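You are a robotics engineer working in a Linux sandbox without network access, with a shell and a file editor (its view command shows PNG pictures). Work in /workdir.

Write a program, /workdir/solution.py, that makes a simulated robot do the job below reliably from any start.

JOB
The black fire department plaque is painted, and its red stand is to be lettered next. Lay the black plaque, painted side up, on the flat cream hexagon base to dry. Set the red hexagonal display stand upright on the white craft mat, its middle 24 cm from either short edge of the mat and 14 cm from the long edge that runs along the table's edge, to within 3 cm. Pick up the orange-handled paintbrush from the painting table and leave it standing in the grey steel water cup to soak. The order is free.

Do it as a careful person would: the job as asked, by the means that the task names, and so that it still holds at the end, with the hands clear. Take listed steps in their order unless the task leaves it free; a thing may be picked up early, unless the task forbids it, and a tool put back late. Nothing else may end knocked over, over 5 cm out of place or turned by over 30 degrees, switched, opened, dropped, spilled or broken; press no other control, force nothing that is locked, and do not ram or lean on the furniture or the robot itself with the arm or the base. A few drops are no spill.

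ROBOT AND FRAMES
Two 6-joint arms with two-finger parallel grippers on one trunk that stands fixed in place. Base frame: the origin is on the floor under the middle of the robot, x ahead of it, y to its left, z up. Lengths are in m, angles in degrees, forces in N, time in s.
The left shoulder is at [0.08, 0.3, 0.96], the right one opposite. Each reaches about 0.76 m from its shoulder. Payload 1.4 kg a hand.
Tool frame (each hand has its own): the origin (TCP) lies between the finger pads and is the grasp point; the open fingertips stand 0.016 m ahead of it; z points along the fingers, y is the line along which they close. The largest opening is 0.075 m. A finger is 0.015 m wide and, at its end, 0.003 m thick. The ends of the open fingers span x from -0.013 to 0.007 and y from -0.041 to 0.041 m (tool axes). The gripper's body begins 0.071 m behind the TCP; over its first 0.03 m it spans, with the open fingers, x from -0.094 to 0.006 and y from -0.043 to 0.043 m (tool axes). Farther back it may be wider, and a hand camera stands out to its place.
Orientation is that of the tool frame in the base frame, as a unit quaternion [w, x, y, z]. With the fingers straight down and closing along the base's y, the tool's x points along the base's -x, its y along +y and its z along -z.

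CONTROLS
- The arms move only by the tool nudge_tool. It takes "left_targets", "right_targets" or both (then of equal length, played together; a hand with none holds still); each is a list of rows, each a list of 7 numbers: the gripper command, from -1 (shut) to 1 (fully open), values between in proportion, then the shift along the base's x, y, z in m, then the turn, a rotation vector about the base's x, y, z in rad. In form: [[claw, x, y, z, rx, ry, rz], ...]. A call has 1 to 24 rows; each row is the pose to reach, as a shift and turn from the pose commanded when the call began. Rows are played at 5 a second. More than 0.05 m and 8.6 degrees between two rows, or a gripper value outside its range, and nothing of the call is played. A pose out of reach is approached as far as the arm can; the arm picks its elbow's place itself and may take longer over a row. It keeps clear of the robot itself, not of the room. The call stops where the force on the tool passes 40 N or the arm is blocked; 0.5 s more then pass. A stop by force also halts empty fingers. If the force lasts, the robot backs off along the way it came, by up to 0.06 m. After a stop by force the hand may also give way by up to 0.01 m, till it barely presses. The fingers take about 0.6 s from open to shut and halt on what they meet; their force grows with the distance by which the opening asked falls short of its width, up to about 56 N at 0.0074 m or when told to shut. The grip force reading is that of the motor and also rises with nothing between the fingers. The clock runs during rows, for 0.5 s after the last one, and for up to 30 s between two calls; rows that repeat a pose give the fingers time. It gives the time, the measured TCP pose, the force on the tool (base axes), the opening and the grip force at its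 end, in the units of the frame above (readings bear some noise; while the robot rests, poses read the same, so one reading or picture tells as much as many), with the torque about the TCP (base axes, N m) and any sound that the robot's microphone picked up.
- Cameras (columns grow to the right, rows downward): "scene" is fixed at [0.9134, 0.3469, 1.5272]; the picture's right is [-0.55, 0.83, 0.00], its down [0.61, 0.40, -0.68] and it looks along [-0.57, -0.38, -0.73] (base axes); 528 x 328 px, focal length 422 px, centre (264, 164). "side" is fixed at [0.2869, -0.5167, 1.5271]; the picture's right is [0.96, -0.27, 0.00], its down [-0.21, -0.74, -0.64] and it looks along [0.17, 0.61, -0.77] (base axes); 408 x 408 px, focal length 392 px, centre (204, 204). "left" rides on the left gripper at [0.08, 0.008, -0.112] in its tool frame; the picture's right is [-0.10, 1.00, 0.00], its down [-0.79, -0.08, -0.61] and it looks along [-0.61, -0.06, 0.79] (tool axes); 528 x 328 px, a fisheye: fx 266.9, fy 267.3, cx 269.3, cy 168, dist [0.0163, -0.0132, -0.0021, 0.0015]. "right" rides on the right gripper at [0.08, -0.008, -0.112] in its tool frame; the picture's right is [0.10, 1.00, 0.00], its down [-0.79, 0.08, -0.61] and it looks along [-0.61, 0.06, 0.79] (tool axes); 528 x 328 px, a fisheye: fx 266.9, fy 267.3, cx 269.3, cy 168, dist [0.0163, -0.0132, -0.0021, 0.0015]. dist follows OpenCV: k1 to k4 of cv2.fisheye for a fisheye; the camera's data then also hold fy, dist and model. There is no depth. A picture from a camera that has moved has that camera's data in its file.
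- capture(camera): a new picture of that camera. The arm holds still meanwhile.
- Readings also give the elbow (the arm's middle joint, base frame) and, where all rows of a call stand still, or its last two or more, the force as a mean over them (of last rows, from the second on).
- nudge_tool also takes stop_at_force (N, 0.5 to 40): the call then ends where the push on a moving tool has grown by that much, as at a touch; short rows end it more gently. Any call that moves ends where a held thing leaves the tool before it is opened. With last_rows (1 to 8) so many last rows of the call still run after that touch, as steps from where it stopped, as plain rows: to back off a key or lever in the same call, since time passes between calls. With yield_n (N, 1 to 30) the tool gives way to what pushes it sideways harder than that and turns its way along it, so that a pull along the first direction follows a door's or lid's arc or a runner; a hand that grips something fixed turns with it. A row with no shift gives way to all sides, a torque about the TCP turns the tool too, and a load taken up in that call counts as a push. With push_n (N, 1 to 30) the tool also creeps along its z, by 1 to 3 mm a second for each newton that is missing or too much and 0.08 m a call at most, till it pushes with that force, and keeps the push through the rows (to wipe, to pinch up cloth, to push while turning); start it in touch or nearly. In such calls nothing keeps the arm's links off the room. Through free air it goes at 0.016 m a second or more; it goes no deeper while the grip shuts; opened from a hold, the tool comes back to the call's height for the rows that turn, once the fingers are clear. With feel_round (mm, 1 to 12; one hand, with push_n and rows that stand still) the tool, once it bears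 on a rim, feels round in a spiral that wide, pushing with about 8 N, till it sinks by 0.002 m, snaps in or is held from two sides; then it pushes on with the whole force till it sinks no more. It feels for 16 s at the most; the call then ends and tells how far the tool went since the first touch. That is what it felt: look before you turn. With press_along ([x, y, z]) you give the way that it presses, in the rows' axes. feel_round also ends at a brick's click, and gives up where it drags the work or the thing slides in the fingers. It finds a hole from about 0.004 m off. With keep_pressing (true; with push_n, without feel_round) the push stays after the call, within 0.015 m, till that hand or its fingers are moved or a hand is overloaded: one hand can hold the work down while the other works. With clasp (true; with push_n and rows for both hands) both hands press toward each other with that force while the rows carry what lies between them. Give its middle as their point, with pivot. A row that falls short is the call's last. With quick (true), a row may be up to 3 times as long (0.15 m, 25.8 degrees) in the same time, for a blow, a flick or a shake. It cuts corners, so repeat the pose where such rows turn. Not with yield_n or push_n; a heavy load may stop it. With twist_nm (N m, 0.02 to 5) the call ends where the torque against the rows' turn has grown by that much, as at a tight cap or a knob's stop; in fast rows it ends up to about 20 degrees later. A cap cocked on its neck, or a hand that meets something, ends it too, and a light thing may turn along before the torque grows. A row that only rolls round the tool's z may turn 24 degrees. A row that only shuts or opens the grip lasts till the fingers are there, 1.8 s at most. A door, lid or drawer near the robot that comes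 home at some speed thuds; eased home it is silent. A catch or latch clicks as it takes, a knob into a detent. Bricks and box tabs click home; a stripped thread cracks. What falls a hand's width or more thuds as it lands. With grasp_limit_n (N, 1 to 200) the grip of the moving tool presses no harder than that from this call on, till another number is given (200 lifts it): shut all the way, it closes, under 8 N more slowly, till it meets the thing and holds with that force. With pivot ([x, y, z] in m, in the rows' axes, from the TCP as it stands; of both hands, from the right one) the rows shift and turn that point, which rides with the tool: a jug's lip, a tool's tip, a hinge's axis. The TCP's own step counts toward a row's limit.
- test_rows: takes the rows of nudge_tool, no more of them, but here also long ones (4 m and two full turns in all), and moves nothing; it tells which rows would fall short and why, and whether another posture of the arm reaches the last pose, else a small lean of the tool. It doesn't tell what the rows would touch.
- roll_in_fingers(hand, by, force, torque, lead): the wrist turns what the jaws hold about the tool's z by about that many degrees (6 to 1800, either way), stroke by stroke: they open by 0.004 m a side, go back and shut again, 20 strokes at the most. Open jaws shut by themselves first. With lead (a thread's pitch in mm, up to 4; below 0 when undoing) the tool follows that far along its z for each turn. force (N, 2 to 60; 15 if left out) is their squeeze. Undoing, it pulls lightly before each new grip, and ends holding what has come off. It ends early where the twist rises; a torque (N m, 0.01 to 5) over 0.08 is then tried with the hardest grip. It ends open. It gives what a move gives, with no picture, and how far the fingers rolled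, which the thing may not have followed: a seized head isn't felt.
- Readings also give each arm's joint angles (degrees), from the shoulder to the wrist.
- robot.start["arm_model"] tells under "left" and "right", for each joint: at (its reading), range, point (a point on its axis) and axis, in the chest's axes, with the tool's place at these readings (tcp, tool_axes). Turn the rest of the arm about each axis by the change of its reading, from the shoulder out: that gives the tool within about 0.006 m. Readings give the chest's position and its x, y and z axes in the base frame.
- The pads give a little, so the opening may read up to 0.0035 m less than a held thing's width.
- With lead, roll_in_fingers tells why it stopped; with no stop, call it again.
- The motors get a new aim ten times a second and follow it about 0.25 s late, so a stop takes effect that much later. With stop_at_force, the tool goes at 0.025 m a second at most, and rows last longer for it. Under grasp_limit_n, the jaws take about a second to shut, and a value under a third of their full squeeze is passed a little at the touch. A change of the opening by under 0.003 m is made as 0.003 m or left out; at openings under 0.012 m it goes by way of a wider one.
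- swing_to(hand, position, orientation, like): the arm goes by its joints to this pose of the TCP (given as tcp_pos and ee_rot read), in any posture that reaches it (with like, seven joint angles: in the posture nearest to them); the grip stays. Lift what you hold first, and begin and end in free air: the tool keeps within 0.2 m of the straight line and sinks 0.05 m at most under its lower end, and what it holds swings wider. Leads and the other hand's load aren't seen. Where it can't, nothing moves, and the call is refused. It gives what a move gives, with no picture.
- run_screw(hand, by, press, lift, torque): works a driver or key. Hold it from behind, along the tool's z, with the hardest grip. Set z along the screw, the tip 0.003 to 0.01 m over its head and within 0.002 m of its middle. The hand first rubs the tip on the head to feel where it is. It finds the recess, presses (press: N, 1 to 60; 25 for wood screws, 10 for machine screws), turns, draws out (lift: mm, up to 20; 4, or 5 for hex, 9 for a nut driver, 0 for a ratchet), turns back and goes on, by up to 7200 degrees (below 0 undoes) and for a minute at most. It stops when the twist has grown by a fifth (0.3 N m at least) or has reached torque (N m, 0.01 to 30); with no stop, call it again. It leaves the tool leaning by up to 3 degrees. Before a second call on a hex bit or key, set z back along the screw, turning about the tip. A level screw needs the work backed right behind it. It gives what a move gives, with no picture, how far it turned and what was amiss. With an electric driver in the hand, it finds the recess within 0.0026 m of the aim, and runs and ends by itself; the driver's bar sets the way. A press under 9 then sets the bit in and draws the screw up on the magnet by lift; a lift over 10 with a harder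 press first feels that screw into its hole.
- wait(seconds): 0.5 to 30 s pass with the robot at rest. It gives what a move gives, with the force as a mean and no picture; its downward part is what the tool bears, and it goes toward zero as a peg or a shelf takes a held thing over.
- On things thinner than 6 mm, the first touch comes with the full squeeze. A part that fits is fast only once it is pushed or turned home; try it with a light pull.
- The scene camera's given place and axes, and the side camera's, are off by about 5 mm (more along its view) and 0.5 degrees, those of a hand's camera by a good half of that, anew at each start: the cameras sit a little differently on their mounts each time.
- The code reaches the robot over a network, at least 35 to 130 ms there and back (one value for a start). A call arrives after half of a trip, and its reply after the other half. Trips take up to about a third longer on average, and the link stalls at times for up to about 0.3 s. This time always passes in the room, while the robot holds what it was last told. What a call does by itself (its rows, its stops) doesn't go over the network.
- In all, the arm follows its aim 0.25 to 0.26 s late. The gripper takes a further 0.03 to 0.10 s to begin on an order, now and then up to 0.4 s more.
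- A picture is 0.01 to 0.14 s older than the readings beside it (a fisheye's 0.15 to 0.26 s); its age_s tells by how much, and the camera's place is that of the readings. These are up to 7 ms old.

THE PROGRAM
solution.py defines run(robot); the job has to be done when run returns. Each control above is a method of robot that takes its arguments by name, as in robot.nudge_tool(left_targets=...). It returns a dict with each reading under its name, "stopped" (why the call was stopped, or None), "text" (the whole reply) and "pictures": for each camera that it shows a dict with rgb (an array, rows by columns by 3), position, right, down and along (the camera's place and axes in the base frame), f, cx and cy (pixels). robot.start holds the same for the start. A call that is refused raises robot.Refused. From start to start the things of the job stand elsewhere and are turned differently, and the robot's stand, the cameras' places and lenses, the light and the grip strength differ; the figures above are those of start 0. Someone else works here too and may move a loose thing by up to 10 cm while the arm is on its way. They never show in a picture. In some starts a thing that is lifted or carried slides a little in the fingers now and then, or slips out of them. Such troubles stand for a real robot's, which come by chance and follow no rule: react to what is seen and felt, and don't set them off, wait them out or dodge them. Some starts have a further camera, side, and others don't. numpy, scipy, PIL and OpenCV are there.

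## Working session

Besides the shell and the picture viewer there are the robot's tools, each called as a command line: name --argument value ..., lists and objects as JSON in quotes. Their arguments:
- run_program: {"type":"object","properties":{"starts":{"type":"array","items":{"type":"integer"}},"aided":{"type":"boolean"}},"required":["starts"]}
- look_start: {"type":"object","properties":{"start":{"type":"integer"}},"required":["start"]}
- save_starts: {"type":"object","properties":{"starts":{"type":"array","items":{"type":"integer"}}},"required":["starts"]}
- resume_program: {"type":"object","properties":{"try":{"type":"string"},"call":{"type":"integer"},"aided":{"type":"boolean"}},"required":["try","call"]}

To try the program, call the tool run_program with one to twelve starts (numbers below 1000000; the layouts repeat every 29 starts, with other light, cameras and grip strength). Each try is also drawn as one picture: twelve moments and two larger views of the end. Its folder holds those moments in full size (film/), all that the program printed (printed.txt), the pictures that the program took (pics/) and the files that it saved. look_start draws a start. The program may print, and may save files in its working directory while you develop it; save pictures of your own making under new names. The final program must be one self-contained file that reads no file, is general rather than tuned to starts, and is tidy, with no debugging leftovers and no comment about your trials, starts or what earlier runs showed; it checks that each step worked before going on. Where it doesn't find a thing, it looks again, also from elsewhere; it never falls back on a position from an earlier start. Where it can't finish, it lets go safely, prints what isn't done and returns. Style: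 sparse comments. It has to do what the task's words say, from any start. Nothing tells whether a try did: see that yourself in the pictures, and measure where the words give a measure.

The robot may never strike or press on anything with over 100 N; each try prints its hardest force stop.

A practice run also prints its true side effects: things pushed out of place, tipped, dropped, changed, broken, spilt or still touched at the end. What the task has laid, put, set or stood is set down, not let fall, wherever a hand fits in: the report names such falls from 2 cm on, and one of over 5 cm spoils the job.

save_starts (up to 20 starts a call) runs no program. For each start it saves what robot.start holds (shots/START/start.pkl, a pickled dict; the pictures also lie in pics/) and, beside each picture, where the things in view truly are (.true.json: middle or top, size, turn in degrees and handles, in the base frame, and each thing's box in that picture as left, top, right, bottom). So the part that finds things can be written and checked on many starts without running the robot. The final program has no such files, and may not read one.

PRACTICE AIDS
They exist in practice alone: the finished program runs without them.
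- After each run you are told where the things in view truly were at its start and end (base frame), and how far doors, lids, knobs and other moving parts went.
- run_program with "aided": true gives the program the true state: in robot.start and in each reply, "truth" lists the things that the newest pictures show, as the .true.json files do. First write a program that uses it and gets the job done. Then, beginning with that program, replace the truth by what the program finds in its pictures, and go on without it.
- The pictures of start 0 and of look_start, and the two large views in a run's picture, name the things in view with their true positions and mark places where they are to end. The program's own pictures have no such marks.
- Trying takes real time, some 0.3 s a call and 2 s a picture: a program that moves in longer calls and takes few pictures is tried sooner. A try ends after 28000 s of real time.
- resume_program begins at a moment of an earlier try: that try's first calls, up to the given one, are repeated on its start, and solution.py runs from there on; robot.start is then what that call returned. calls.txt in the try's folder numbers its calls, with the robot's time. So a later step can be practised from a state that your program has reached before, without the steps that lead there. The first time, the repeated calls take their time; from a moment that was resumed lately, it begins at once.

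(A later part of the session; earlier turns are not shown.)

```bash
cd /workdir && wc -l src/*.py && cat src/arm.py
```

```text
    5 src/aided.py
  364 src/arm.py
  122 src/cam.py
  159 src/dbg.py
   41 src/explore1.py
   60 src/explore2.py
  416 src/job.py
  188 src/kin.py
   86 src/mat.py
  115 src/plan.py
  265 src/see.py
 1821 total


# ---------------------------------------------------------------- room for the hand

OPEN = 0.075
FINGER_END = np.array([[-0.006, 0.0, 0.016], [0.005, 0.0, 0.016]])
BEAM = ([-0.15, -0.46, -0.17], [0.16, 0.46, -0.10])

# Boxes that the hand stays out of: whatever stands beside the mat, bottles behind it, the wall.
KEEP_OUT = np.array([[[0.212, -0.06, -1], [0.6, 1, 0.065]], [[-1, -0.165, -1], [-0.235, 1, 0.065]],
                     [[-1, 0.180, -1], [0.6, 1, 0.095]], [[-1, 0.198, -1], [0.6, 1, 0.155]],
                     [[0.6, -2, -1], [2, 2, 2]]])
LOW_THINGS = [0, 0, 2, 0.1]
NO_LOAD = np.zeros((0, 4))


def hand_balls(opening):
    """Balls (x, y, z, radius) that fill the fingers, the gripper's body and its camera."""
    o = opening / 2
    finger = [[0, o + 0.002, 0.010, 0.005], [-0.004, o + 0.003, -0.005, 0.008],
              [-0.006, o + 0.005, -0.025, 0.011], [-0.022, o + 0.005, -0.030, 0.011],
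              [-0.008, o + 0.008, -0.055, 0.014], [-0.035, o + 0.008, -0.055, 0.014],
              [-0.060, o + 0.008, -0.065, 0.014], [-0.080, o + 0.008, -0.075, 0.014]]
    rail = [[x, y, -0.087, 0.017] for x in (-0.012, -0.044, -0.078) for y in (-0.034, 0, 0.034)]
    rest = [[-0.044, 0, -0.125, 0.034], [-0.044, 0, -0.166, 0.036], [0.085, 0, -0.117, 0.021],
            [0.05, 0, -0.117, 0.008], [0.015, 0, -0.117, 0.008]]
    return np.array(finger + list(np.array(finger) * [1, -1, 1, 1]) + rail + rest)


def finger_edges():
    """The outline of the open fingers as the hand's camera sees it: points and tangents."""
    corners = np.array([[0.0052, 0.0248, -0.0505], [0.0052, 0.0076, -0.0085], [0.0052, 0.0035, 0.015],
                        [0.004, 0.0001, 0.0155], [-0.0055, 0.0002, 0.0155], [-0.0432, 0.0027, -0.0205]])
    edges = [[a + (b - a) * (k + 0.5) / n + [0, OPEN / 2, 0], unit(b - a)]
             for a, b, n in zip(corners, corners[1:], (14, 9, 1, 4, 12)) for k in range(n)]
    return np.concatenate([edges, np.array(edges) * [[1, -1, 1], [-1, 1, -1]]]).transpose(1, 0, 2)


def box_gap(points, low, high):
    d = np.maximum(np.asarray(low) - points, points - np.asarray(high))
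    return length(np.maximum(d, 0)) + np.minimum(d.max(-1), 0)


def post_gap(points, post):
    """Distance to an upright cylinder (x, y, radius, height)."""
    d = np.stack([length(points[..., :2] - post[:2]) - post[2], points[..., 2] - post[3]], -1)
    return length(np.maximum(d, 0)) + np.minimum(d.max(-1), 0)


def short_of(value, wanted):
    return np.maximum(0, 1 - value / wanted) ** 2


class Trouble(Exception):
    """A step did not work out."""


class Arm:
    """One arm, moved in the mat's frame. Each picture of the mat refines its calibration."""

    # Joint offsets, the mat's shift and turn, the camera's shift and turn on its mount.
    SPREAD = np.r_[np.array([0.3, 0.4, 0.4, 4, 4, 4]) * DEG, [0.015] * 3, 0.7 * DEG, [0.002] * 3, [0.25 * DEG] * 3]
    PLAY = np.array([0.2, 0.6, 0.4, 0.3, 0.3, 0.25]) * DEG

    def __init__(self, robot, side):
        self.robot, self.side, self.mat = robot, side, np.eye(4)
        self.chest = np.array(robot.start["chest position"])
        self.chain = Chain(robot.start["arm_model"][side], self.chest)
        self.note(robot.start)
        self.aim, self.gap = self.reading, OPEN
        self.held, self.hold = None, None
        pictures = robot.start["pictures"]
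        self.mount = inv(self.reading) @ View(pictures.get(side) or self.capture()).told
        self.errors, self.fixes = np.zeros(len(self.SPREAD)), []
        self.fingers = self.mount, 35, np.zeros((6, 6))

    def note(self, reply):
        w, x, y, z = reply[self.side + "_ee_rot"]
        self.reading = pose(Rotation.from_quat([x, y, z, w]).as_matrix(), np.array(reply[self.side + "_tcp_pos"]))
        self.opening = reply[self.side + "_opening"]

    def capture(self):
        return self.robot.capture(camera=self.side)["pictures"][self.side]

    def mat_pose(self, errors):
        return pose(rot(along(errors[..., 9], UP)) @ self.mat[:3, :3], self.mat[:3, 3] + errors[..., 6:9])

    def tool_at(self, q, errors=None):
        errors = self.errors if errors is None else errors
        return inv(self.mat_pose(errors)) @ self.chain.forward(q + errors[..., :6])

    def camera_at(self, q, errors):
        return self.tool_at(q, errors) @ nudged(self.mount, errors[..., 10:])

    def joints_for(self, T):
        return self.chain.inverse(self.mat_pose(self.errors) @ T) - self.errors[:6]

    @property
    def tool(self):
        return self.tool_at(self.chain.inverse(self.reading))

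    @property
    def load(self):
        """Balls in the tool's frame that fill what the hand holds."""
        if self.held is None:
            return NO_LOAD
        balls = LOADS[self.held]
        return np.column_stack([apply(inv(self.hold), balls[:, :3]), balls[:, 3]])

    @property
    def lag(self):
        return self.reading[2, 3] - self.aim[2, 3]

    @property
    def shoulder(self):
        return apply(inv(self.mat), self.chain.points[:1])[0]

    @property
    def rest(self):
        shoulder = self.chain.points[0] * [1, 1, 0] + self.chest * UP
        return inv(self.mat) @ pose(downward(0, 0), shoulder + [0.22, 0, 0.03])

    @property
    def parked(self):
        return apart(self.tool, self.rest) < 0.04

    def bearing(self, point):
        d = point[:2] - self.shoulder[:2]
        return np.arctan2(d[1], d[0])

    def calibrate(self):
        q, seen, information = (np.array(a) for a in zip(*self.fixes))
        weights = []
        for age, known in enumerate(information[::-1]):
            wander = np.linalg.inv(belief_of(0.0005, 0.12 * DEG)) * min(1 + 2 * age, 8)
            cover = np.linalg.inv(known + belief_of(0.1, 0.5)) + wander
            weights.insert(0, np.linalg.cholesky(np.linalg.inv(cover)).T)
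        n, held = len(self.SPREAD), np.eye(len(self.SPREAD))[10:] * self.SPREAD
        for _ in range(4):
            tried = (self.errors + np.vstack([np.zeros(n), np.diag(self.SPREAD) * 0.01]))[:, None]
            r = turned(np.array(weights), step_between(seen, self.camera_at(q, tried)))
            r = (r / np.sqrt(1 + (length(r[0]) / 5) ** 2)[:, None]).reshape(n + 1, -1)
            J = (r[1:] - r[0]).T / 0.01
            askew = held.T @ self.fingers[2] @ (self.errors[10:] - step_between(self.mount, self.fingers[0]))
            step = np.linalg.solve(J.T @ J + held.T @ self.fingers[2] @ held + np.eye(n),
                                   J.T @ r[0] + askew + self.errors / self.SPREAD)
            self.errors = self.errors - step * self.SPREAD

    def fit_fingers(self, view):
        """Find how the camera sits on its mount from the outline of the open fingers."""
        for x, y in product((0, -0.004, 0.004), repeat=2):
            fit = fit_camera(view, shifted(self.mount, [x, y, 0]), self.mount, belief_of(0.004, 0.3 * DEG),
                             [12, 9, 6, 4, 3, 2], finger_edges())
            self.fingers = max(self.fingers, fit, key=lambda f: f[1])

    def look(self):
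        """A picture from the hand's camera; taken again if the mat's print shows the arm still swaying."""
        for _ in range(3):
            view = View(self.capture())
            q, errors = self.chain.inverse(view.told @ inv(self.mount)), self.errors
            if self.opening > OPEN - 0.001:
                self.fit_fingers(view)
            view.free = self.unhidden(view)
            guess = self.camera_at(q, self.errors)  # DBG(
            fit = self.fit_mat(view, self.camera_at(q, errors))
            if fit:
                self.fixes.append((q, fit[0], fit[2]))
                self.calibrate()
            view.T = self.camera_at(q, self.errors)
            DBG('look', self, view, q, guess, fit)
            if not fit or apart(view.T, fit[0]) < 0.005:
                break
            self.fixes, self.errors, view.T = self.fixes[:-1], errors, fit[0]
            self.note(self.robot.wait(seconds=1))
        return view

    def fit_mat(self, view, guess):
        """The camera's pose by the mat's print, or None if too little of it shows."""
        def in_sight(T):
            return sample(view.free, view.project(MAT_EDGES[0], T)).sum()

        fit = fit_camera(view, guess, guess, belief_of(0.004, 1 * DEG), [7, 5, 3, 2, 2])
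        if len(self.fixes) < 2 or fit[1] < 0.3 * in_sight(guess):
            fit = max(fit, search_camera(view, guess), key=lambda f: f[1])
        return fit if fit[1] > max(70, 0.3 * in_sight(fit[0])) else None

    def unhidden(self, view):
        """One where the picture shows the room, zero where it shows the gripper."""
        o, free = self.opening / 2, np.ones(view.free.shape, np.float32)
        finger = np.array([[0.006, o, 0.016], [-0.006, o, 0.016], [0.006, o + 0.004, 0.016],
                           [-0.094, o, -0.071], [0.006, o + 0.026, -0.066], [0.006, o, -0.1]])
        rail = np.array([[x, y, z] for x in (-0.09, 0.006) for y in (-0.05, 0.05) for z in (-0.069, -0.11)])
        for part in (finger, finger * [1, -1, 1], rail):
            pixels = view.project(np.vstack([part, (part[:, None] + part).reshape(-1, 3) / 2]), self.fingers[0])
            cv2.fillConvexPoly(free, cv2.convexHull(pixels.astype(np.int32)), 0)
        return cv2.erode(free, np.ones((11, 11), np.uint8))

    def room(self, T, posts, gap, load):
        """Joint slack (rad) and clearance (m) of the arm at each of the tool poses T."""
        hand, q = hand_balls(gap), self.joints_for(T)
        forearm = inv(self.mat_pose(self.errors)) @ self.chain.frames(q + self.errors[:6])[3]
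        motors = apply(forearm, self.chain.points[3:5])
        points = np.concatenate([apply(T, hand[:, :3]), motors, apply(T, load[:, :3])], -2)
        gaps = [box_gap(points, *box) for box in KEEP_OUT] + [post_gap(points, np.array(p)) for p in posts]
        gaps.append(box_gap(points @ self.mat[:3, :3].T + self.mat[:3, 3] - self.chest, *BEAM) - 0.01)
        bulky = np.r_[hand[:, 2] < -0.05, np.ones(2 + len(load), bool)]
        gaps.append(np.where(bulky, points[..., 2] - 0.005, 1))
        return self.chain.slack(q), (np.min(gaps, 0) - np.r_[hand[:, 3], 0.045, 0.045, load[:, 3]]).min(-1)

    def joints_at(self, T):
        """Where shoulder, elbow and wrist are at the tool pose T."""
        frames = inv(self.mat_pose(self.errors)) @ np.array(self.chain.frames(self.joints_for(T)))
        return apply(frames[1:4], self.chain.points[1:4, None])[:, 0]

    def body(self):
        """Balls that fill the arm and what it carries."""
        joints, hand = self.joints_at(self.tool), np.vstack([hand_balls(self.opening), self.load])
        links = np.linspace(joints[:2], joints[1:], 8).reshape(-1, 3)
        return np.column_stack([np.vstack([links, apply(self.tool, hand[:, :3])]), np.r_[[0.05] * 16, hand[:, 3]]])

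    def as_posts(self, T):
        """The arm at tool pose T as upright cylinders, for the other arm to keep clear of."""
        _, elbow, wrist = self.joints_at(T)
        hand = apply(T, [[0, 0, -0.01], [-0.044, 0, -0.08], [-0.044, 0, -0.16], [0.06, 0, -0.115]])
        return [[x, y, 0.075, z + 0.07] for x, y, z in [elbow, (elbow + wrist) / 2, wrist, *hand]]

    def strain(self, T, posts, gap=OPEN):
        """A cost for each pose of the bare hand: zero with ample room, infinite out of reach."""
        cost = np.full(T.shape[:-2], np.inf)
        near = self.chain.slack(self.joints_for(T)) > 3 * DEG
        if near.any():
            slack, clear = self.room(T[near], posts, gap, NO_LOAD)
            cost[near] = 2 * short_of(slack, 16 * DEG) + 2 * short_of(clear, 0.025)
        return cost

    def send(self, aims, **options):
        slack = self.chain.slack(self.chain.inverse(np.concatenate([[self.aim], aims])))
        if slack.min() < min(slack[0] - DEG, -4 * DEG):
            raise Trouble(f"the {self.side} arm does not reach")
        claw = float(np.clip(2 * self.gap / OPEN - 1, -1, 1))
        for k in range(0, len(aims), 24):
            part = aims[k:k + 24]
            rows = [[claw, *map(float, step)] for step in step_between(self.aim, part)]
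            reply = self.robot.nudge_tool(**{self.side + "_targets": rows}, **options)
            self.note(reply)
            self.aim = part[-1]
            off = step_between(self.aim, self.reading)
            DBG('send', self, reply, off, len(rows))
            short = "out of reach" in reply["text"] or length(off[:3]) > 0.03 or length(off[3:]) > 6 * DEG
            if reply["stopped"] or short:
                self.note(self.robot.wait(seconds=1))
                self.aim = self.reading
                raise Trouble(f"the {self.side} arm was stopped: {reply['stopped'] or 'it fell short'}")

    def follow(self, path, pace):
        """Play a dense path of tool poses, starting from the present aim, at `pace` metres a row."""
        aims = self.chain.forward(self.joints_for(path))
        lead = step_between(aims[0], self.aim) * np.linspace(1, 0, len(aims))[:, None]
        aims = nudged(aims, lead)
        steps = step_between(aims[:-1], aims[1:])
        way = np.r_[0, np.cumsum(np.maximum(length(steps[:, :3]), 0.27 * length(steps[:, 3:])))]
        rows = int(way[-1] / pace) + 2
        eased = np.linspace(0, 1, rows + 1)[1:]
        at = np.interp((eased - np.sin(2 * np.pi * eased) * 0.06) * way[-1], way, np.arange(len(way)))
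        k = np.minimum(at.astype(int), len(steps) - 1)
        aims = nudged(aims[k], steps[k] * (at - k)[:, None])
        self.send(np.concatenate([aims, aims[-1:]]))

    def slide(self, goal, pace=0.012):
        """A straight move from the readings to the goal that allows for the joints' play."""
        now, end = self.chain.inverse(self.reading), self.joints_for(goal)
        lead = self.chain.inverse(self.aim) - now
        way = np.clip((end - now) / (0.4 * DEG), -1, 1)
        lead += way * np.maximum(0, self.PLAY - lead * np.sign(way))
        start = self.chain.forward(now + lead)
        step = step_between(start, self.chain.forward(end + lead))
        rows = int(max(length(step[:3]), 0.27 * length(step[3:])) / pace) + 1
        self.send(nudged(start, step * np.r_[np.arange(1, rows + 1) / rows, 1][:, None]))

    def settle(self, goal, within=0.0015):
        for _ in range(4):
            off = step_between(self.tool, goal)
            if length(off[:2]) < within and abs(off[2]) < 2 * within and length(off[3:]) < 500 * DEG * within:
                return
            self.slide(goal)

    def rise(self, height, pace=0.02):
        self.slide(shifted(self.tool, UP * height), pace)

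    def set_jaws(self, gap, force=None):
        self.gap = gap
        self.send(np.array([self.aim] * 3), **({"grasp_limit_n": force} if force else {}))

    def touch_down(self, goal, early=0.003, late=0.009):
        """Lower the tool from some 3 cm until it bears on something; gives its height over the goal."""
        free = 0.006
        for height in (0.02, 0.012):
            self.slide(shifted(goal, UP * min(height, self.tool[2, 3] - goal[2, 3] - 0.002)), 0.008)
            free = max(free, self.lag)
        for _ in range(14):
            height = self.tool[2, 3] - goal[2, 3]
            DBG('say', 'down', *step_between(goal, self.tool)[:3], 'lag', self.lag, free)
            if height < -late or self.lag > free + (0.0045 if height < early else 0.012):
                break
            if height > 0.004 and self.lag < free + 0.003:
                self.slide(shifted(goal, UP * (height - 0.005)), 0.005)
            else:
                self.send(shifted(self.aim, along([-0.004, -0.004], UP)))
        return self.tool[2, 3] - goal[2, 3]

    def routes(self, start, goal, upright):
        """Batches of candidate paths: plain ones, arches over them, then detours by the joints."""
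        t = np.linspace(0, 1, 41)
        step, a, b = step_between(start, goal), self.joints_for(start), self.joints_for(goal)
        plain = [nudged(start, step * t[:, None])]
        if upright:
            other_way = nudged(start, np.r_[step[:3], UP * (step[5] - 2 * np.pi * np.sign(step[5]))] * t[:, None])
            plain.append(nudged(other_way, step_between(other_way[-1], goal) * t[:, None]))
        else:
            plain.append(self.tool_at(a + (b - a) * t[:, None]))
        plain = np.array(plain)
        yield plain
        late = plain[:, np.round(np.clip((t - 0.2) / 0.6, 0, 1) * 40).astype(int)]
        arches = (plain, np.sin(np.pi * t) ** 2), (late, np.clip(2.5 - abs(5 * t - 2.5), 0, 1))
        yield np.concatenate([shifted(paths, along(rise * shape, UP))
                              for rise in (0.015, 0.03, 0.06, 0.10, 0.15) for paths, shape in arches])
        if not upright:
            waves = np.sin(np.pi * t[:, None] * [1, 2, 3]) / [1, 2, 4]
            for bends in np.random.default_rng(0).normal(0, [8, 10, 10, 20, 20, 20], (3, 150, 3, 6)) * DEG:
                yield self.tool_at(a + (b - a) * t[:, None] + waves @ bends)

    def route(self, start, goal, posts, upright):
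        """The best path between two poses, and a cost that grows as the way gets tight."""
        best = None, np.inf
        for paths in self.routes(start, goal, upright):
            q = self.joints_for(paths)
            paths = paths[(self.chain.slack(q[:, 3:]).min(1) > 0) & (abs(np.diff(q, axis=1)).max((1, 2)) < 25 * DEG)]
            if len(paths):
                clear, ramp = self.room(paths, posts, self.gap or self.opening, self.load)[1], np.arange(41) * 0.002
                wanted = np.minimum(0.03, np.minimum(clear[:, :1] + ramp, clear[:, -1:] + ramp[::-1]))
                detour = length(np.diff(paths[..., :3, 3], axis=1)).sum(1) - length(goal[:3, 3] - start[:3, 3])
                rise = paths[..., 2, 3].max(1) - max(start[2, 3], goal[2, 3])
                cost = (np.maximum(0, wanted - clear).max(1) / 0.015) ** 2 + detour + 3 * rise
                best = min(best, (paths[cost.argmin()], cost.min()), key=lambda route: route[1])
            if best[1] < 0.5:
                break
        return best

    def travel(self, goal, posts, upright=False, pace=0.028):
        path, cost = self.route(self.tool, goal, posts, upright)
        DBG('travel', self, goal, cost)
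        if cost > 6:
            raise Trouble(f"no clear way for the {self.side} arm")
        self.follow(path, pace)

    def viewpoint(self, target, posts, aside=0.0, distance=0.3, over=(20, 14, 8)):
        """Cost and pose of a view with the target so many degrees over the picture's middle."""
        turn, lean, far, above = grid(np.arange(-90, 91, 15) * DEG, np.arange(0, 41, 10) * DEG,
                                      [1, 1.15, 1.3, 1.5], np.array(over) * DEG)
        R = downward(self.bearing(target) + aside + turn, lean)
        sight = turned(self.mount[:3, :3], np.column_stack([0 * above, -np.sin(above), np.cos(above)]))
        T = pose(R, target - turned(R, self.mount[:3, 3] + sight * (distance * far)[:, None]))
        cost = self.strain(T, posts + [LOW_THINGS]) + 0.8 * turn ** 2 + lean + (far - 1) - above
        return cost.min(), T[cost.argmin()]
```

```bash
cd /workdir && cat src/job.py
```

```text
# ---------------------------------------------------------------- the job

TASKS = {"plaque": "laying the plaque on the base", "brush": "standing the brush in the cup",
         "stand": "setting the stand on its place on the mat"}
GRIP_FORCE = {"plaque": 25, "stand": 18, "brush": 25}
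HELD_WIDTH = {"plaque": (0.055, 0.065), "stand": (0.022, 0.036), "brush": (0.0015, 0.011)}
BULK = {"plaque": (0.045, PLAQUE[2]), "base": (BASE_RADIUS, BASE_HEIGHT),
        "stand": (STAND_RADIUS, STAND_HEIGHT), "cup": (CUP_RADIUS, CUP_RIM)}
SEEN_IN_HAND, TOO_COSTLY, TRIES = 0.2, 6, 5

# First looks of each hand: target, turn aside, and whether the fingers are to show against the mat.
SURVEY = {"left": [(0, 0, 0, False), (0, 0, 0.2, True), (0.07, 0.06, 0.6, False), (-0.03, 0.08, -0.2, False)],
          "right": [(0.1, 0, 0, False), (0.04, 0, 0.2, True), (0.25, -0.04, 0, False), (0.34, -0.05, 1, False)]}
LOOKOUTS = [(0.02, -0.03), (0.2, -0.06), (0.38, -0.07), (0.08, 0.08), (-0.12, 0.06)]


class Watch:
    """Both arms, the fixed cameras, and what they have seen of the things."""

    def __init__(self, robot):
        self.robot, self.at, self.cameras = robot, {}, {}
        self.arms = [Arm(robot, side) for side in ("left", "right")]

    def attempt(self, action, *args):
        """Run an action; False, with the reason printed, if it did not work."""
        try:
            action(*args)
        except (Trouble, ValueError, self.robot.Refused) as trouble:
            print(f"Trouble: {trouble}")
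            return False
        return True

    def other(self, arm):
        return self.arms[arm is self.arms[0]]

    def soaking(self):
        return "brush" in self.at and not lying(self.at["brush"])

    def posts(self, *but):
        """The things on the table as upright cylinders (x, y, radius, height)."""
        but += tuple(arm.held for arm in self.arms)
        at = {name: T for name, T in self.at.items() if name not in but}
        posts = [[*T[:2, 3], BULK[name][0], T[2, 3] + BULK[name][1]] for name, T in at.items() if name in BULK]
        if "brush" in at and self.soaking():
            posts.append([*self.at["cup"][:2, 3], 0.09, 0.16])
        elif "brush" in at:
            posts += [[x, y, 0.01, 0.009] for x, y, _ in on_brush(at["brush"], np.linspace(-0.08, 0.08, 6))]
        return posts

    def in_the_way(self, arm):
        other = self.other(arm)
        return self.posts() + ([] if other.parked else other.as_posts(other.tool))

    def park(self, arm):
        if not arm.parked:
            arm.travel(arm.rest, self.in_the_way(arm))

    def place_mat(self):
        names = [camera for camera in ("scene", "side") if camera in self.robot.start["pictures"]]
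        views = {camera: View(self.robot.capture(camera=camera)["pictures"][camera]) for camera in names}
        for z in TABLE_HEIGHTS:
            fits = {camera: find_mat(view, z) for camera, view in views.items()}
            mats = np.array([mat for mat, _, matched in fits.values() if matched > MAT_MATCHED])
            if len(mats):
                mat = nudged(mats[0], step_between(mats[0], mats).mean(0))
                for arm in self.arms:
                    arm.mat = mat
                for camera, (_, T, matched) in fits.items():
                    self.cameras[camera] = (T, matched) if matched > MAT_MATCHED else (inv(mat) @ views[camera].told, 0)
                return True
        return False

    def fixed_views(self):
        views = []
        for camera, (T, matched) in self.cameras.items():
            view = View(self.robot.capture(camera=camera)["pictures"][camera])
            view.T = T
            for arm in self.arms:
                view.hide(arm.body())
            fit = fit_camera(view, T, inv(self.arms[0].mat) @ view.told, belief_of(0.03, 1 * DEG), [5, 4, 3, 2, 2])
            view.T, matched = self.cameras[camera] = max((T, matched), fit[:2], key=lambda f: f[1])
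            DBG('fixed', camera, view, matched)
            if matched > MAT_MATCHED:
                views.append(view)
        return views

    def look(self, arm):
        view = arm.look()
        view.hide(self.other(arm).body())
        DBG('masked', view)
        return view

    def survey(self):
        """Find the mat, calibrate both arms on it and get a first idea of where the things are."""
        for _ in range(3):
            for arm, outward in zip(self.arms, (0.04, -0.04)):
                arm.slide(shifted(arm.tool, [0, outward, 0.06]), 0.02)
            if self.place_mat():
                break
        else:
            raise Trouble("the mat is not to be seen")
        views = []
        for arm in self.arms:
            for x, y, aside, fingers in SURVEY[arm.side]:
                cost, T = arm.viewpoint(np.array([x, y, 0]), [], aside, *((0.27, [-2]) if fingers else ()))
                if cost < TOO_COSTLY and self.attempt(arm.travel, T, [LOW_THINGS]):
                    views.append(self.look(arm))
            self.attempt(arm.travel, arm.rest, [LOW_THINGS])
        views += self.fixed_views()
        for name in KINDS:
            self.spot(name, views)

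    def spot(self, name, views, reach=None):
        """Note where these views show the thing, if need be within reach of its last place; False if nowhere."""
        kind, last = KINDS[name], self.at.get(name)
        fits = search(name, views, around(last, reach) if reach else WORKTOP)
        if name == "plaque" and "base" in self.at:
            if not reach:
                fits += search(name, views, around(self.at["base"], 0.04), BASE_HEIGHT)
            props = np.vstack([apply(T, TOPS[low]) for low, T in self.at.items() if low in TOPS and lying(T)])
            raised = [propped(T, props) for T, _ in fits]
            fits += [follow_up(name, views, T, STAGES[1:]) for T in raised if 0.002 < T[2, 3] < BASE_HEIGHT - 0.0005]
        if name == "brush" and "cup" in self.at and not reach:
            fits.append(search_cup(views, self.at["cup"]))
        if last is not None and lying(last):
            fits.append(follow_up(name, views, last, STAGES[2:]))
        poses, scores = (np.array(a) for a in zip(*fits))
        bonus = 0 if last is None else kind.trust * np.exp(-(length(poses[:, :3, 3] - last[:3, 3]) / 0.01) ** 2)
        best = np.argmax(scores + bonus)
        seen = (scores + bonus / 2)[best] > kind.sure
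        DBG('spot', name, fits, poses[best], scores[best], len(views), seen)
        if seen:
            self.at[name] = oriented(name, views, poses[best], last) if lying(poses[best]) else poses[best]
        return seen

    def over_base(self, T, within):
        return "base" in self.at and length(T[:2, 3] - self.at["base"][:2, 3]) < within

    def inspect(self, target, aside):
        """Views of a point from the free hand that gets there best and from the fixed cameras."""
        options = [(*arm.viewpoint(target, self.posts(), aside), arm) for arm in self.arms]
        cost, T, arm = min(options, key=lambda option: option[0] + 0.3 * option[2].parked)
        arm.gap = OPEN
        if cost < TOO_COSTLY and self.attempt(self.park, self.other(arm)) and self.attempt(arm.travel, T, self.posts()):
            return [self.look(arm)] + self.fixed_views()
        return self.fixed_views()

    def find(self, name):
        """Look from more and more places until the thing is seen from close by."""
        lookouts = [np.array([x, y, 0]) for x, y in LOOKOUTS]
        if name in self.at:
            lookouts = [self.at[name][:3, 3]] * 2 + lookouts
        for aside in np.resize([0, 0.7, -0.7], 9):
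            target, lookouts = lookouts[0], lookouts[1:] + lookouts[:1]
            views = self.inspect(target, aside)
            if self.spot(name, views):
                if length(self.at[name][:2, 3] - target[:2]) > 0.04:
                    lookouts.insert(0, self.at[name][:3, 3])
                elif right_way_up(name, views, self.at[name]):
                    return
        raise Trouble(f"the {name} is not to be seen, or not the right way up")

    def unmoved(self, name, views, within):
        last = self.at[name]
        return self.spot(name, views, 0.13) and apart(last, self.at[name]) < within


class Job(Watch):
    """The three steps, each one checked by eye and tried again if it did not work."""

    def __init__(self, robot):
        super().__init__(robot)
        self.done = set()

    def is_done(self, name):
        T = self.at[name]
        if name == "plaque":
            return T[2, 3] > BASE_HEIGHT - 0.002 and self.over_base(T, 0.018)
        return self.soaking() if name == "brush" else length(T[:2, 3] - STAND_GOAL) < 0.026

    def plan(self, name, goals, relay=False):
        return plan_carry(self.arms, name, self.at[name], self.posts(name), goals, relay)

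    def pick(self, name, carry):
        """Close in on the thing, looking again at each stage, then grip and lift it."""
        cost, arm, hold, _ = carry
        DBG('plan', name, *carry)
        if cost > TOO_COSTLY:
            raise Trouble(f"the {name} is out of reach")
        self.park(self.other(arm))
        arm.gap = APPROACH_GAP[name]
        arm.travel(hover(self.at[name] @ hold, 0.06), self.posts())
        self.check_unmoved(arm, name, 0.015)
        arm.slide(hover(self.at[name] @ hold, 0.028))
        self.check_unmoved(arm, name, 0.01)
        grasp = self.at[name] @ hold
        if name == "stand":
            for height in (0.02, 0.008, 0):
                arm.slide(shifted(grasp, UP * height))
        elif arm.touch_down(grasp, 0.003, 0.009 if self.at[name][2, 3] < 0.002 else 0.001) > 0.006:
            raise Trouble(f"something is in the way beside the {name}")
        DBG('at', arm, grasp)
        self.check_unmoved(arm, name, 0.012)
        arm.set_jaws(0, GRIP_FORCE[name])
        arm.held, arm.hold = name, inv(self.at[name]) @ arm.tool
        self.check_hold(arm)
        arm.slide(shifted(grasp, UP * 0.025), 0.008)
        self.check_hold(arm)

    def check_unmoved(self, arm, name, within):
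        if not self.unmoved(name, [self.look(arm)], within):
            raise Trouble(f"the {name} is not where it was")

    def check_hold(self, arm):
        DBG('say', 'opening', arm.opening)
        if not HELD_WIDTH[arm.held][0] < arm.opening < HELD_WIDTH[arm.held][1]:
            raise Trouble(f"the {arm.held} is not right in the fingers")

    def bring_over(self, arm, goals):
        """Carry the held thing to just above the handiest of the goals, and give that one."""
        cost, _, _, placing = plan_placing(arm, arm.held, arm.hold, arm.tool, goals)
        DBG('plan', arm.held, cost, arm, arm.hold, placing)
        if cost > TOO_COSTLY:
            raise Trouble(f"the {arm.held} cannot be put down as it is held")
        arm.travel(shifted(placing @ arm.hold, UP * goals.rise), self.in_the_way(arm), lying(placing), 0.018)
        self.check_hold(arm)
        if arm.held != "brush":
            T, score = follow_up(arm.held, [self.look(arm)], arm.tool @ inv(arm.hold))
            DBG('inhand', arm, arm.held, arm.hold, T, score)
            if score > SEEN_IN_HAND:
                arm.hold = inv(T) @ arm.tool
        return placing

    def watch(self, arm, target, goal):
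        """Bring the idle hand to where it sees the target while the other one works at the goal."""
        watcher = self.other(arm)
        posts = self.posts() + arm.as_posts(arm.tool) + arm.as_posts(goal)
        cost, T = watcher.viewpoint(target, posts)
        DBG('say', 'watch', watcher.side, '%.2f' % cost)
        if cost < TOO_COSTLY:
            watcher.travel(T, posts)

    def second_opinion(self, arm):
        return [self.look(self.other(arm))] + self.fixed_views()

    def let_go(self, arm, z=0.0):
        """Open the fingers and take the hand away from the thing, which is at rest."""
        name, T = arm.held, arm.tool @ inv(arm.hold)
        arm.set_jaws(min(OPEN, arm.opening + 0.008))
        arm.set_jaws(APPROACH_GAP[name])
        arm.held = None
        if lying(T):
            self.at[name] = flat_pose(place_of(T), z)
            arm.rise(0.02, 0.008)
            arm.slide(hover(arm.tool, 0.045))
        else:
            self.at[name] = T
            arm.slide(shifted(arm.tool, -0.05 * arm.tool[:3, 2] + 0.01 * UP), 0.01)
            arm.rise(0.07)

    def put_down(self, arm, placing):
        """Lower the held thing until it bears on its support, and let it go."""
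        height = arm.touch_down(placing @ arm.hold, 0.008)
        DBG('at', arm, placing @ arm.hold)
        if not -0.008 < height < 0.02:
            raise Trouble(f"the {arm.held} did not come to rest where it should")
        self.check_hold(arm)
        self.let_go(arm, placing[2, 3])

    def lay_plaque(self):
        def goals():
            return level_goals(*self.at["base"][:2, 3], BASE_HEIGHT, self.posts("plaque", "base"))

        self.find("base")
        carry = self.plan("plaque", goals())
        self.pick("plaque", carry)
        arm = carry.arm
        for looks in range(3):
            placing = self.bring_over(arm, goals())
            self.watch(arm, placing[:3, 3], placing @ arm.hold)
            seen = self.spot("base", self.second_opinion(arm), 0.13)
            self.park(self.other(arm))
            if not seen and looks:
                raise Trouble("the base is not where it was")
            if self.over_base(placing, 0.012):
                placing = pose(placing[:3, :3], self.at["base"][:3, 3] + UP * BASE_HEIGHT)
                return self.put_down(arm, placing)
        raise Trouble("the base keeps moving")

    def set_stand(self):
        goals = stand_goals(self.posts("stand"))
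        carry = self.plan("stand", goals)
        self.pick("stand", carry)
        self.put_down(carry.arm, self.bring_over(carry.arm, goals))

    def soak_brush(self):
        def goals():
            return cup_goals(self.at["cup"], self.posts("brush"))

        self.find("cup")
        carry = self.plan("brush", goals())
        if carry.cost > 1.2:
            stops = relay_goals(self.arms, goals())
            relay = self.plan("brush", stops, True)
            if relay.cost < carry.cost + 0.5:
                self.pick("brush", relay)
                self.put_down(relay.arm, self.bring_over(relay.arm, stops))
                carry = self.plan("brush", goals())
        self.pick("brush", carry)
        arm = carry.arm
        for _ in range(4):
            placing, cup = self.bring_over(arm, goals()), self.at["cup"]
            self.watch(arm, cup[:3, 3] + 0.09 * UP, placing @ arm.hold)
            inside = self.dip(arm, placing, cup)
            self.attempt(self.park, self.other(arm))
            if inside:
                return self.let_go(arm)
        raise Trouble("the brush does not get into the cup")

    def dip(self, arm, placing, cup):
        """Lower the brush to the cup's floor; False, with the brush above the cup, if it would miss."""
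        views, above = self.second_opinion(arm), arm.tool
        T, score = search_hand(views, above, arm.hold)
        DBG('inhand', arm, "brush", arm.hold, T, score)
        if score > SEEN_IN_HAND:
            arm.hold = inv(T) @ above
        self.spot("cup", views, 0.13)
        placing = shifted(placing, self.at["cup"][:3, 3] - cup[:3, 3])
        goal, cup = placing @ arm.hold, self.at["cup"]
        if apart(shifted(goal, UP * (above - goal)[2, 3]), above) > 0.025:
            return False
        arm.settle(shifted(goal, UP * 0.11), 0.003)
        arm.slide(shifted(goal, UP * 0.05))
        height = arm.touch_down(goal, 0.008, 0.015)
        DBG('at', arm, goal)
        self.check_hold(arm)
        self.spot("cup", self.second_opinion(arm), 0.13)
        if height < 0.03 and apart(cup, self.at["cup"]) < 0.02:
            return True
        arm.slide(above)
        return False

    def put_back(self, arm):
        """Take whatever is still in the fingers back to where it came from."""
        arm.set_jaws(0)
        if arm.opening < HELD_WIDTH["brush"][0]:
            arm.held = None
            return
        origin = self.at[arm.held]
        goal = origin @ arm.hold
        if apart(arm.tool, goal) > 0.01:
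            if length(arm.tool[:2, 3] - goal[:2, 3]) > 0.01:
                self.attempt(self.park, self.other(arm))
                arm.rise(0.12 if arm.held == "brush" and 0.06 < arm.tool[2, 3] < 0.2 else 0.02)
                arm.travel(shifted(goal, UP * 0.028), self.in_the_way(arm), arm.held != "brush", 0.018)
            arm.touch_down(goal, 0.008)
        self.let_go(arm, origin[2, 3])

    def put_down_here(self, arm):
        """Lower the held thing onto whatever is under it."""
        points, radii = apply(arm.tool, arm.load[:, :3]), arm.load[:, 3]
        under = [post[3] for post in self.posts() if (length(points[:, :2] - post[:2]) < post[2] + radii).any()]
        self.attempt(arm.touch_down, shifted(arm.tool, UP * (max(under, default=0) - min(points[:, 2] - radii))), 0.008)
        self.let_go(arm)

    def recover(self):
        """Get both hands empty and clear of the table."""
        for arm in self.arms:
            for way_out in (self.put_back, self.put_back, self.put_down_here):
                if arm.held:
                    self.attempt(way_out, arm)
            if arm.tool[2, 3] < 0.1:
                self.attempt(arm.rise, 0.05, 0.012)

    def see_to(self, name, step):
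        """Work on one thing until it is seen in its place; True if that took any work."""
        self.done.discard(name)
        for tries in range(TRIES + 1):
            if not self.attempt(self.find, name):
                break
            if self.is_done(name):
                self.done.add(name)
                return tries > 0
            if tries < TRIES and not self.attempt(step):
                self.recover()
        return False

    def work(self):
        """Go round the steps until a round finds nothing more to do."""
        self.survey()
        steps = {"plaque": self.lay_plaque, "brush": self.soak_brush, "stand": self.set_stand}
        for _ in range(4):
            if not sum(self.see_to(name, step) for name, step in steps.items()):
                return

    def finish(self):
        if self.cameras:
            self.recover()
            for arm in self.arms:
                self.attempt(self.park, arm)
        for name, task in TASKS.items():
            if name not in self.done:
                print(f"Not done: {task}")


def run(robot):
    robot = Spy(robot)  # DBG(
    job = Job(robot)
    DBG('job', job)
    try:
        job.attempt(job.work)
    finally:
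        job.finish()
        DBG('end')
```

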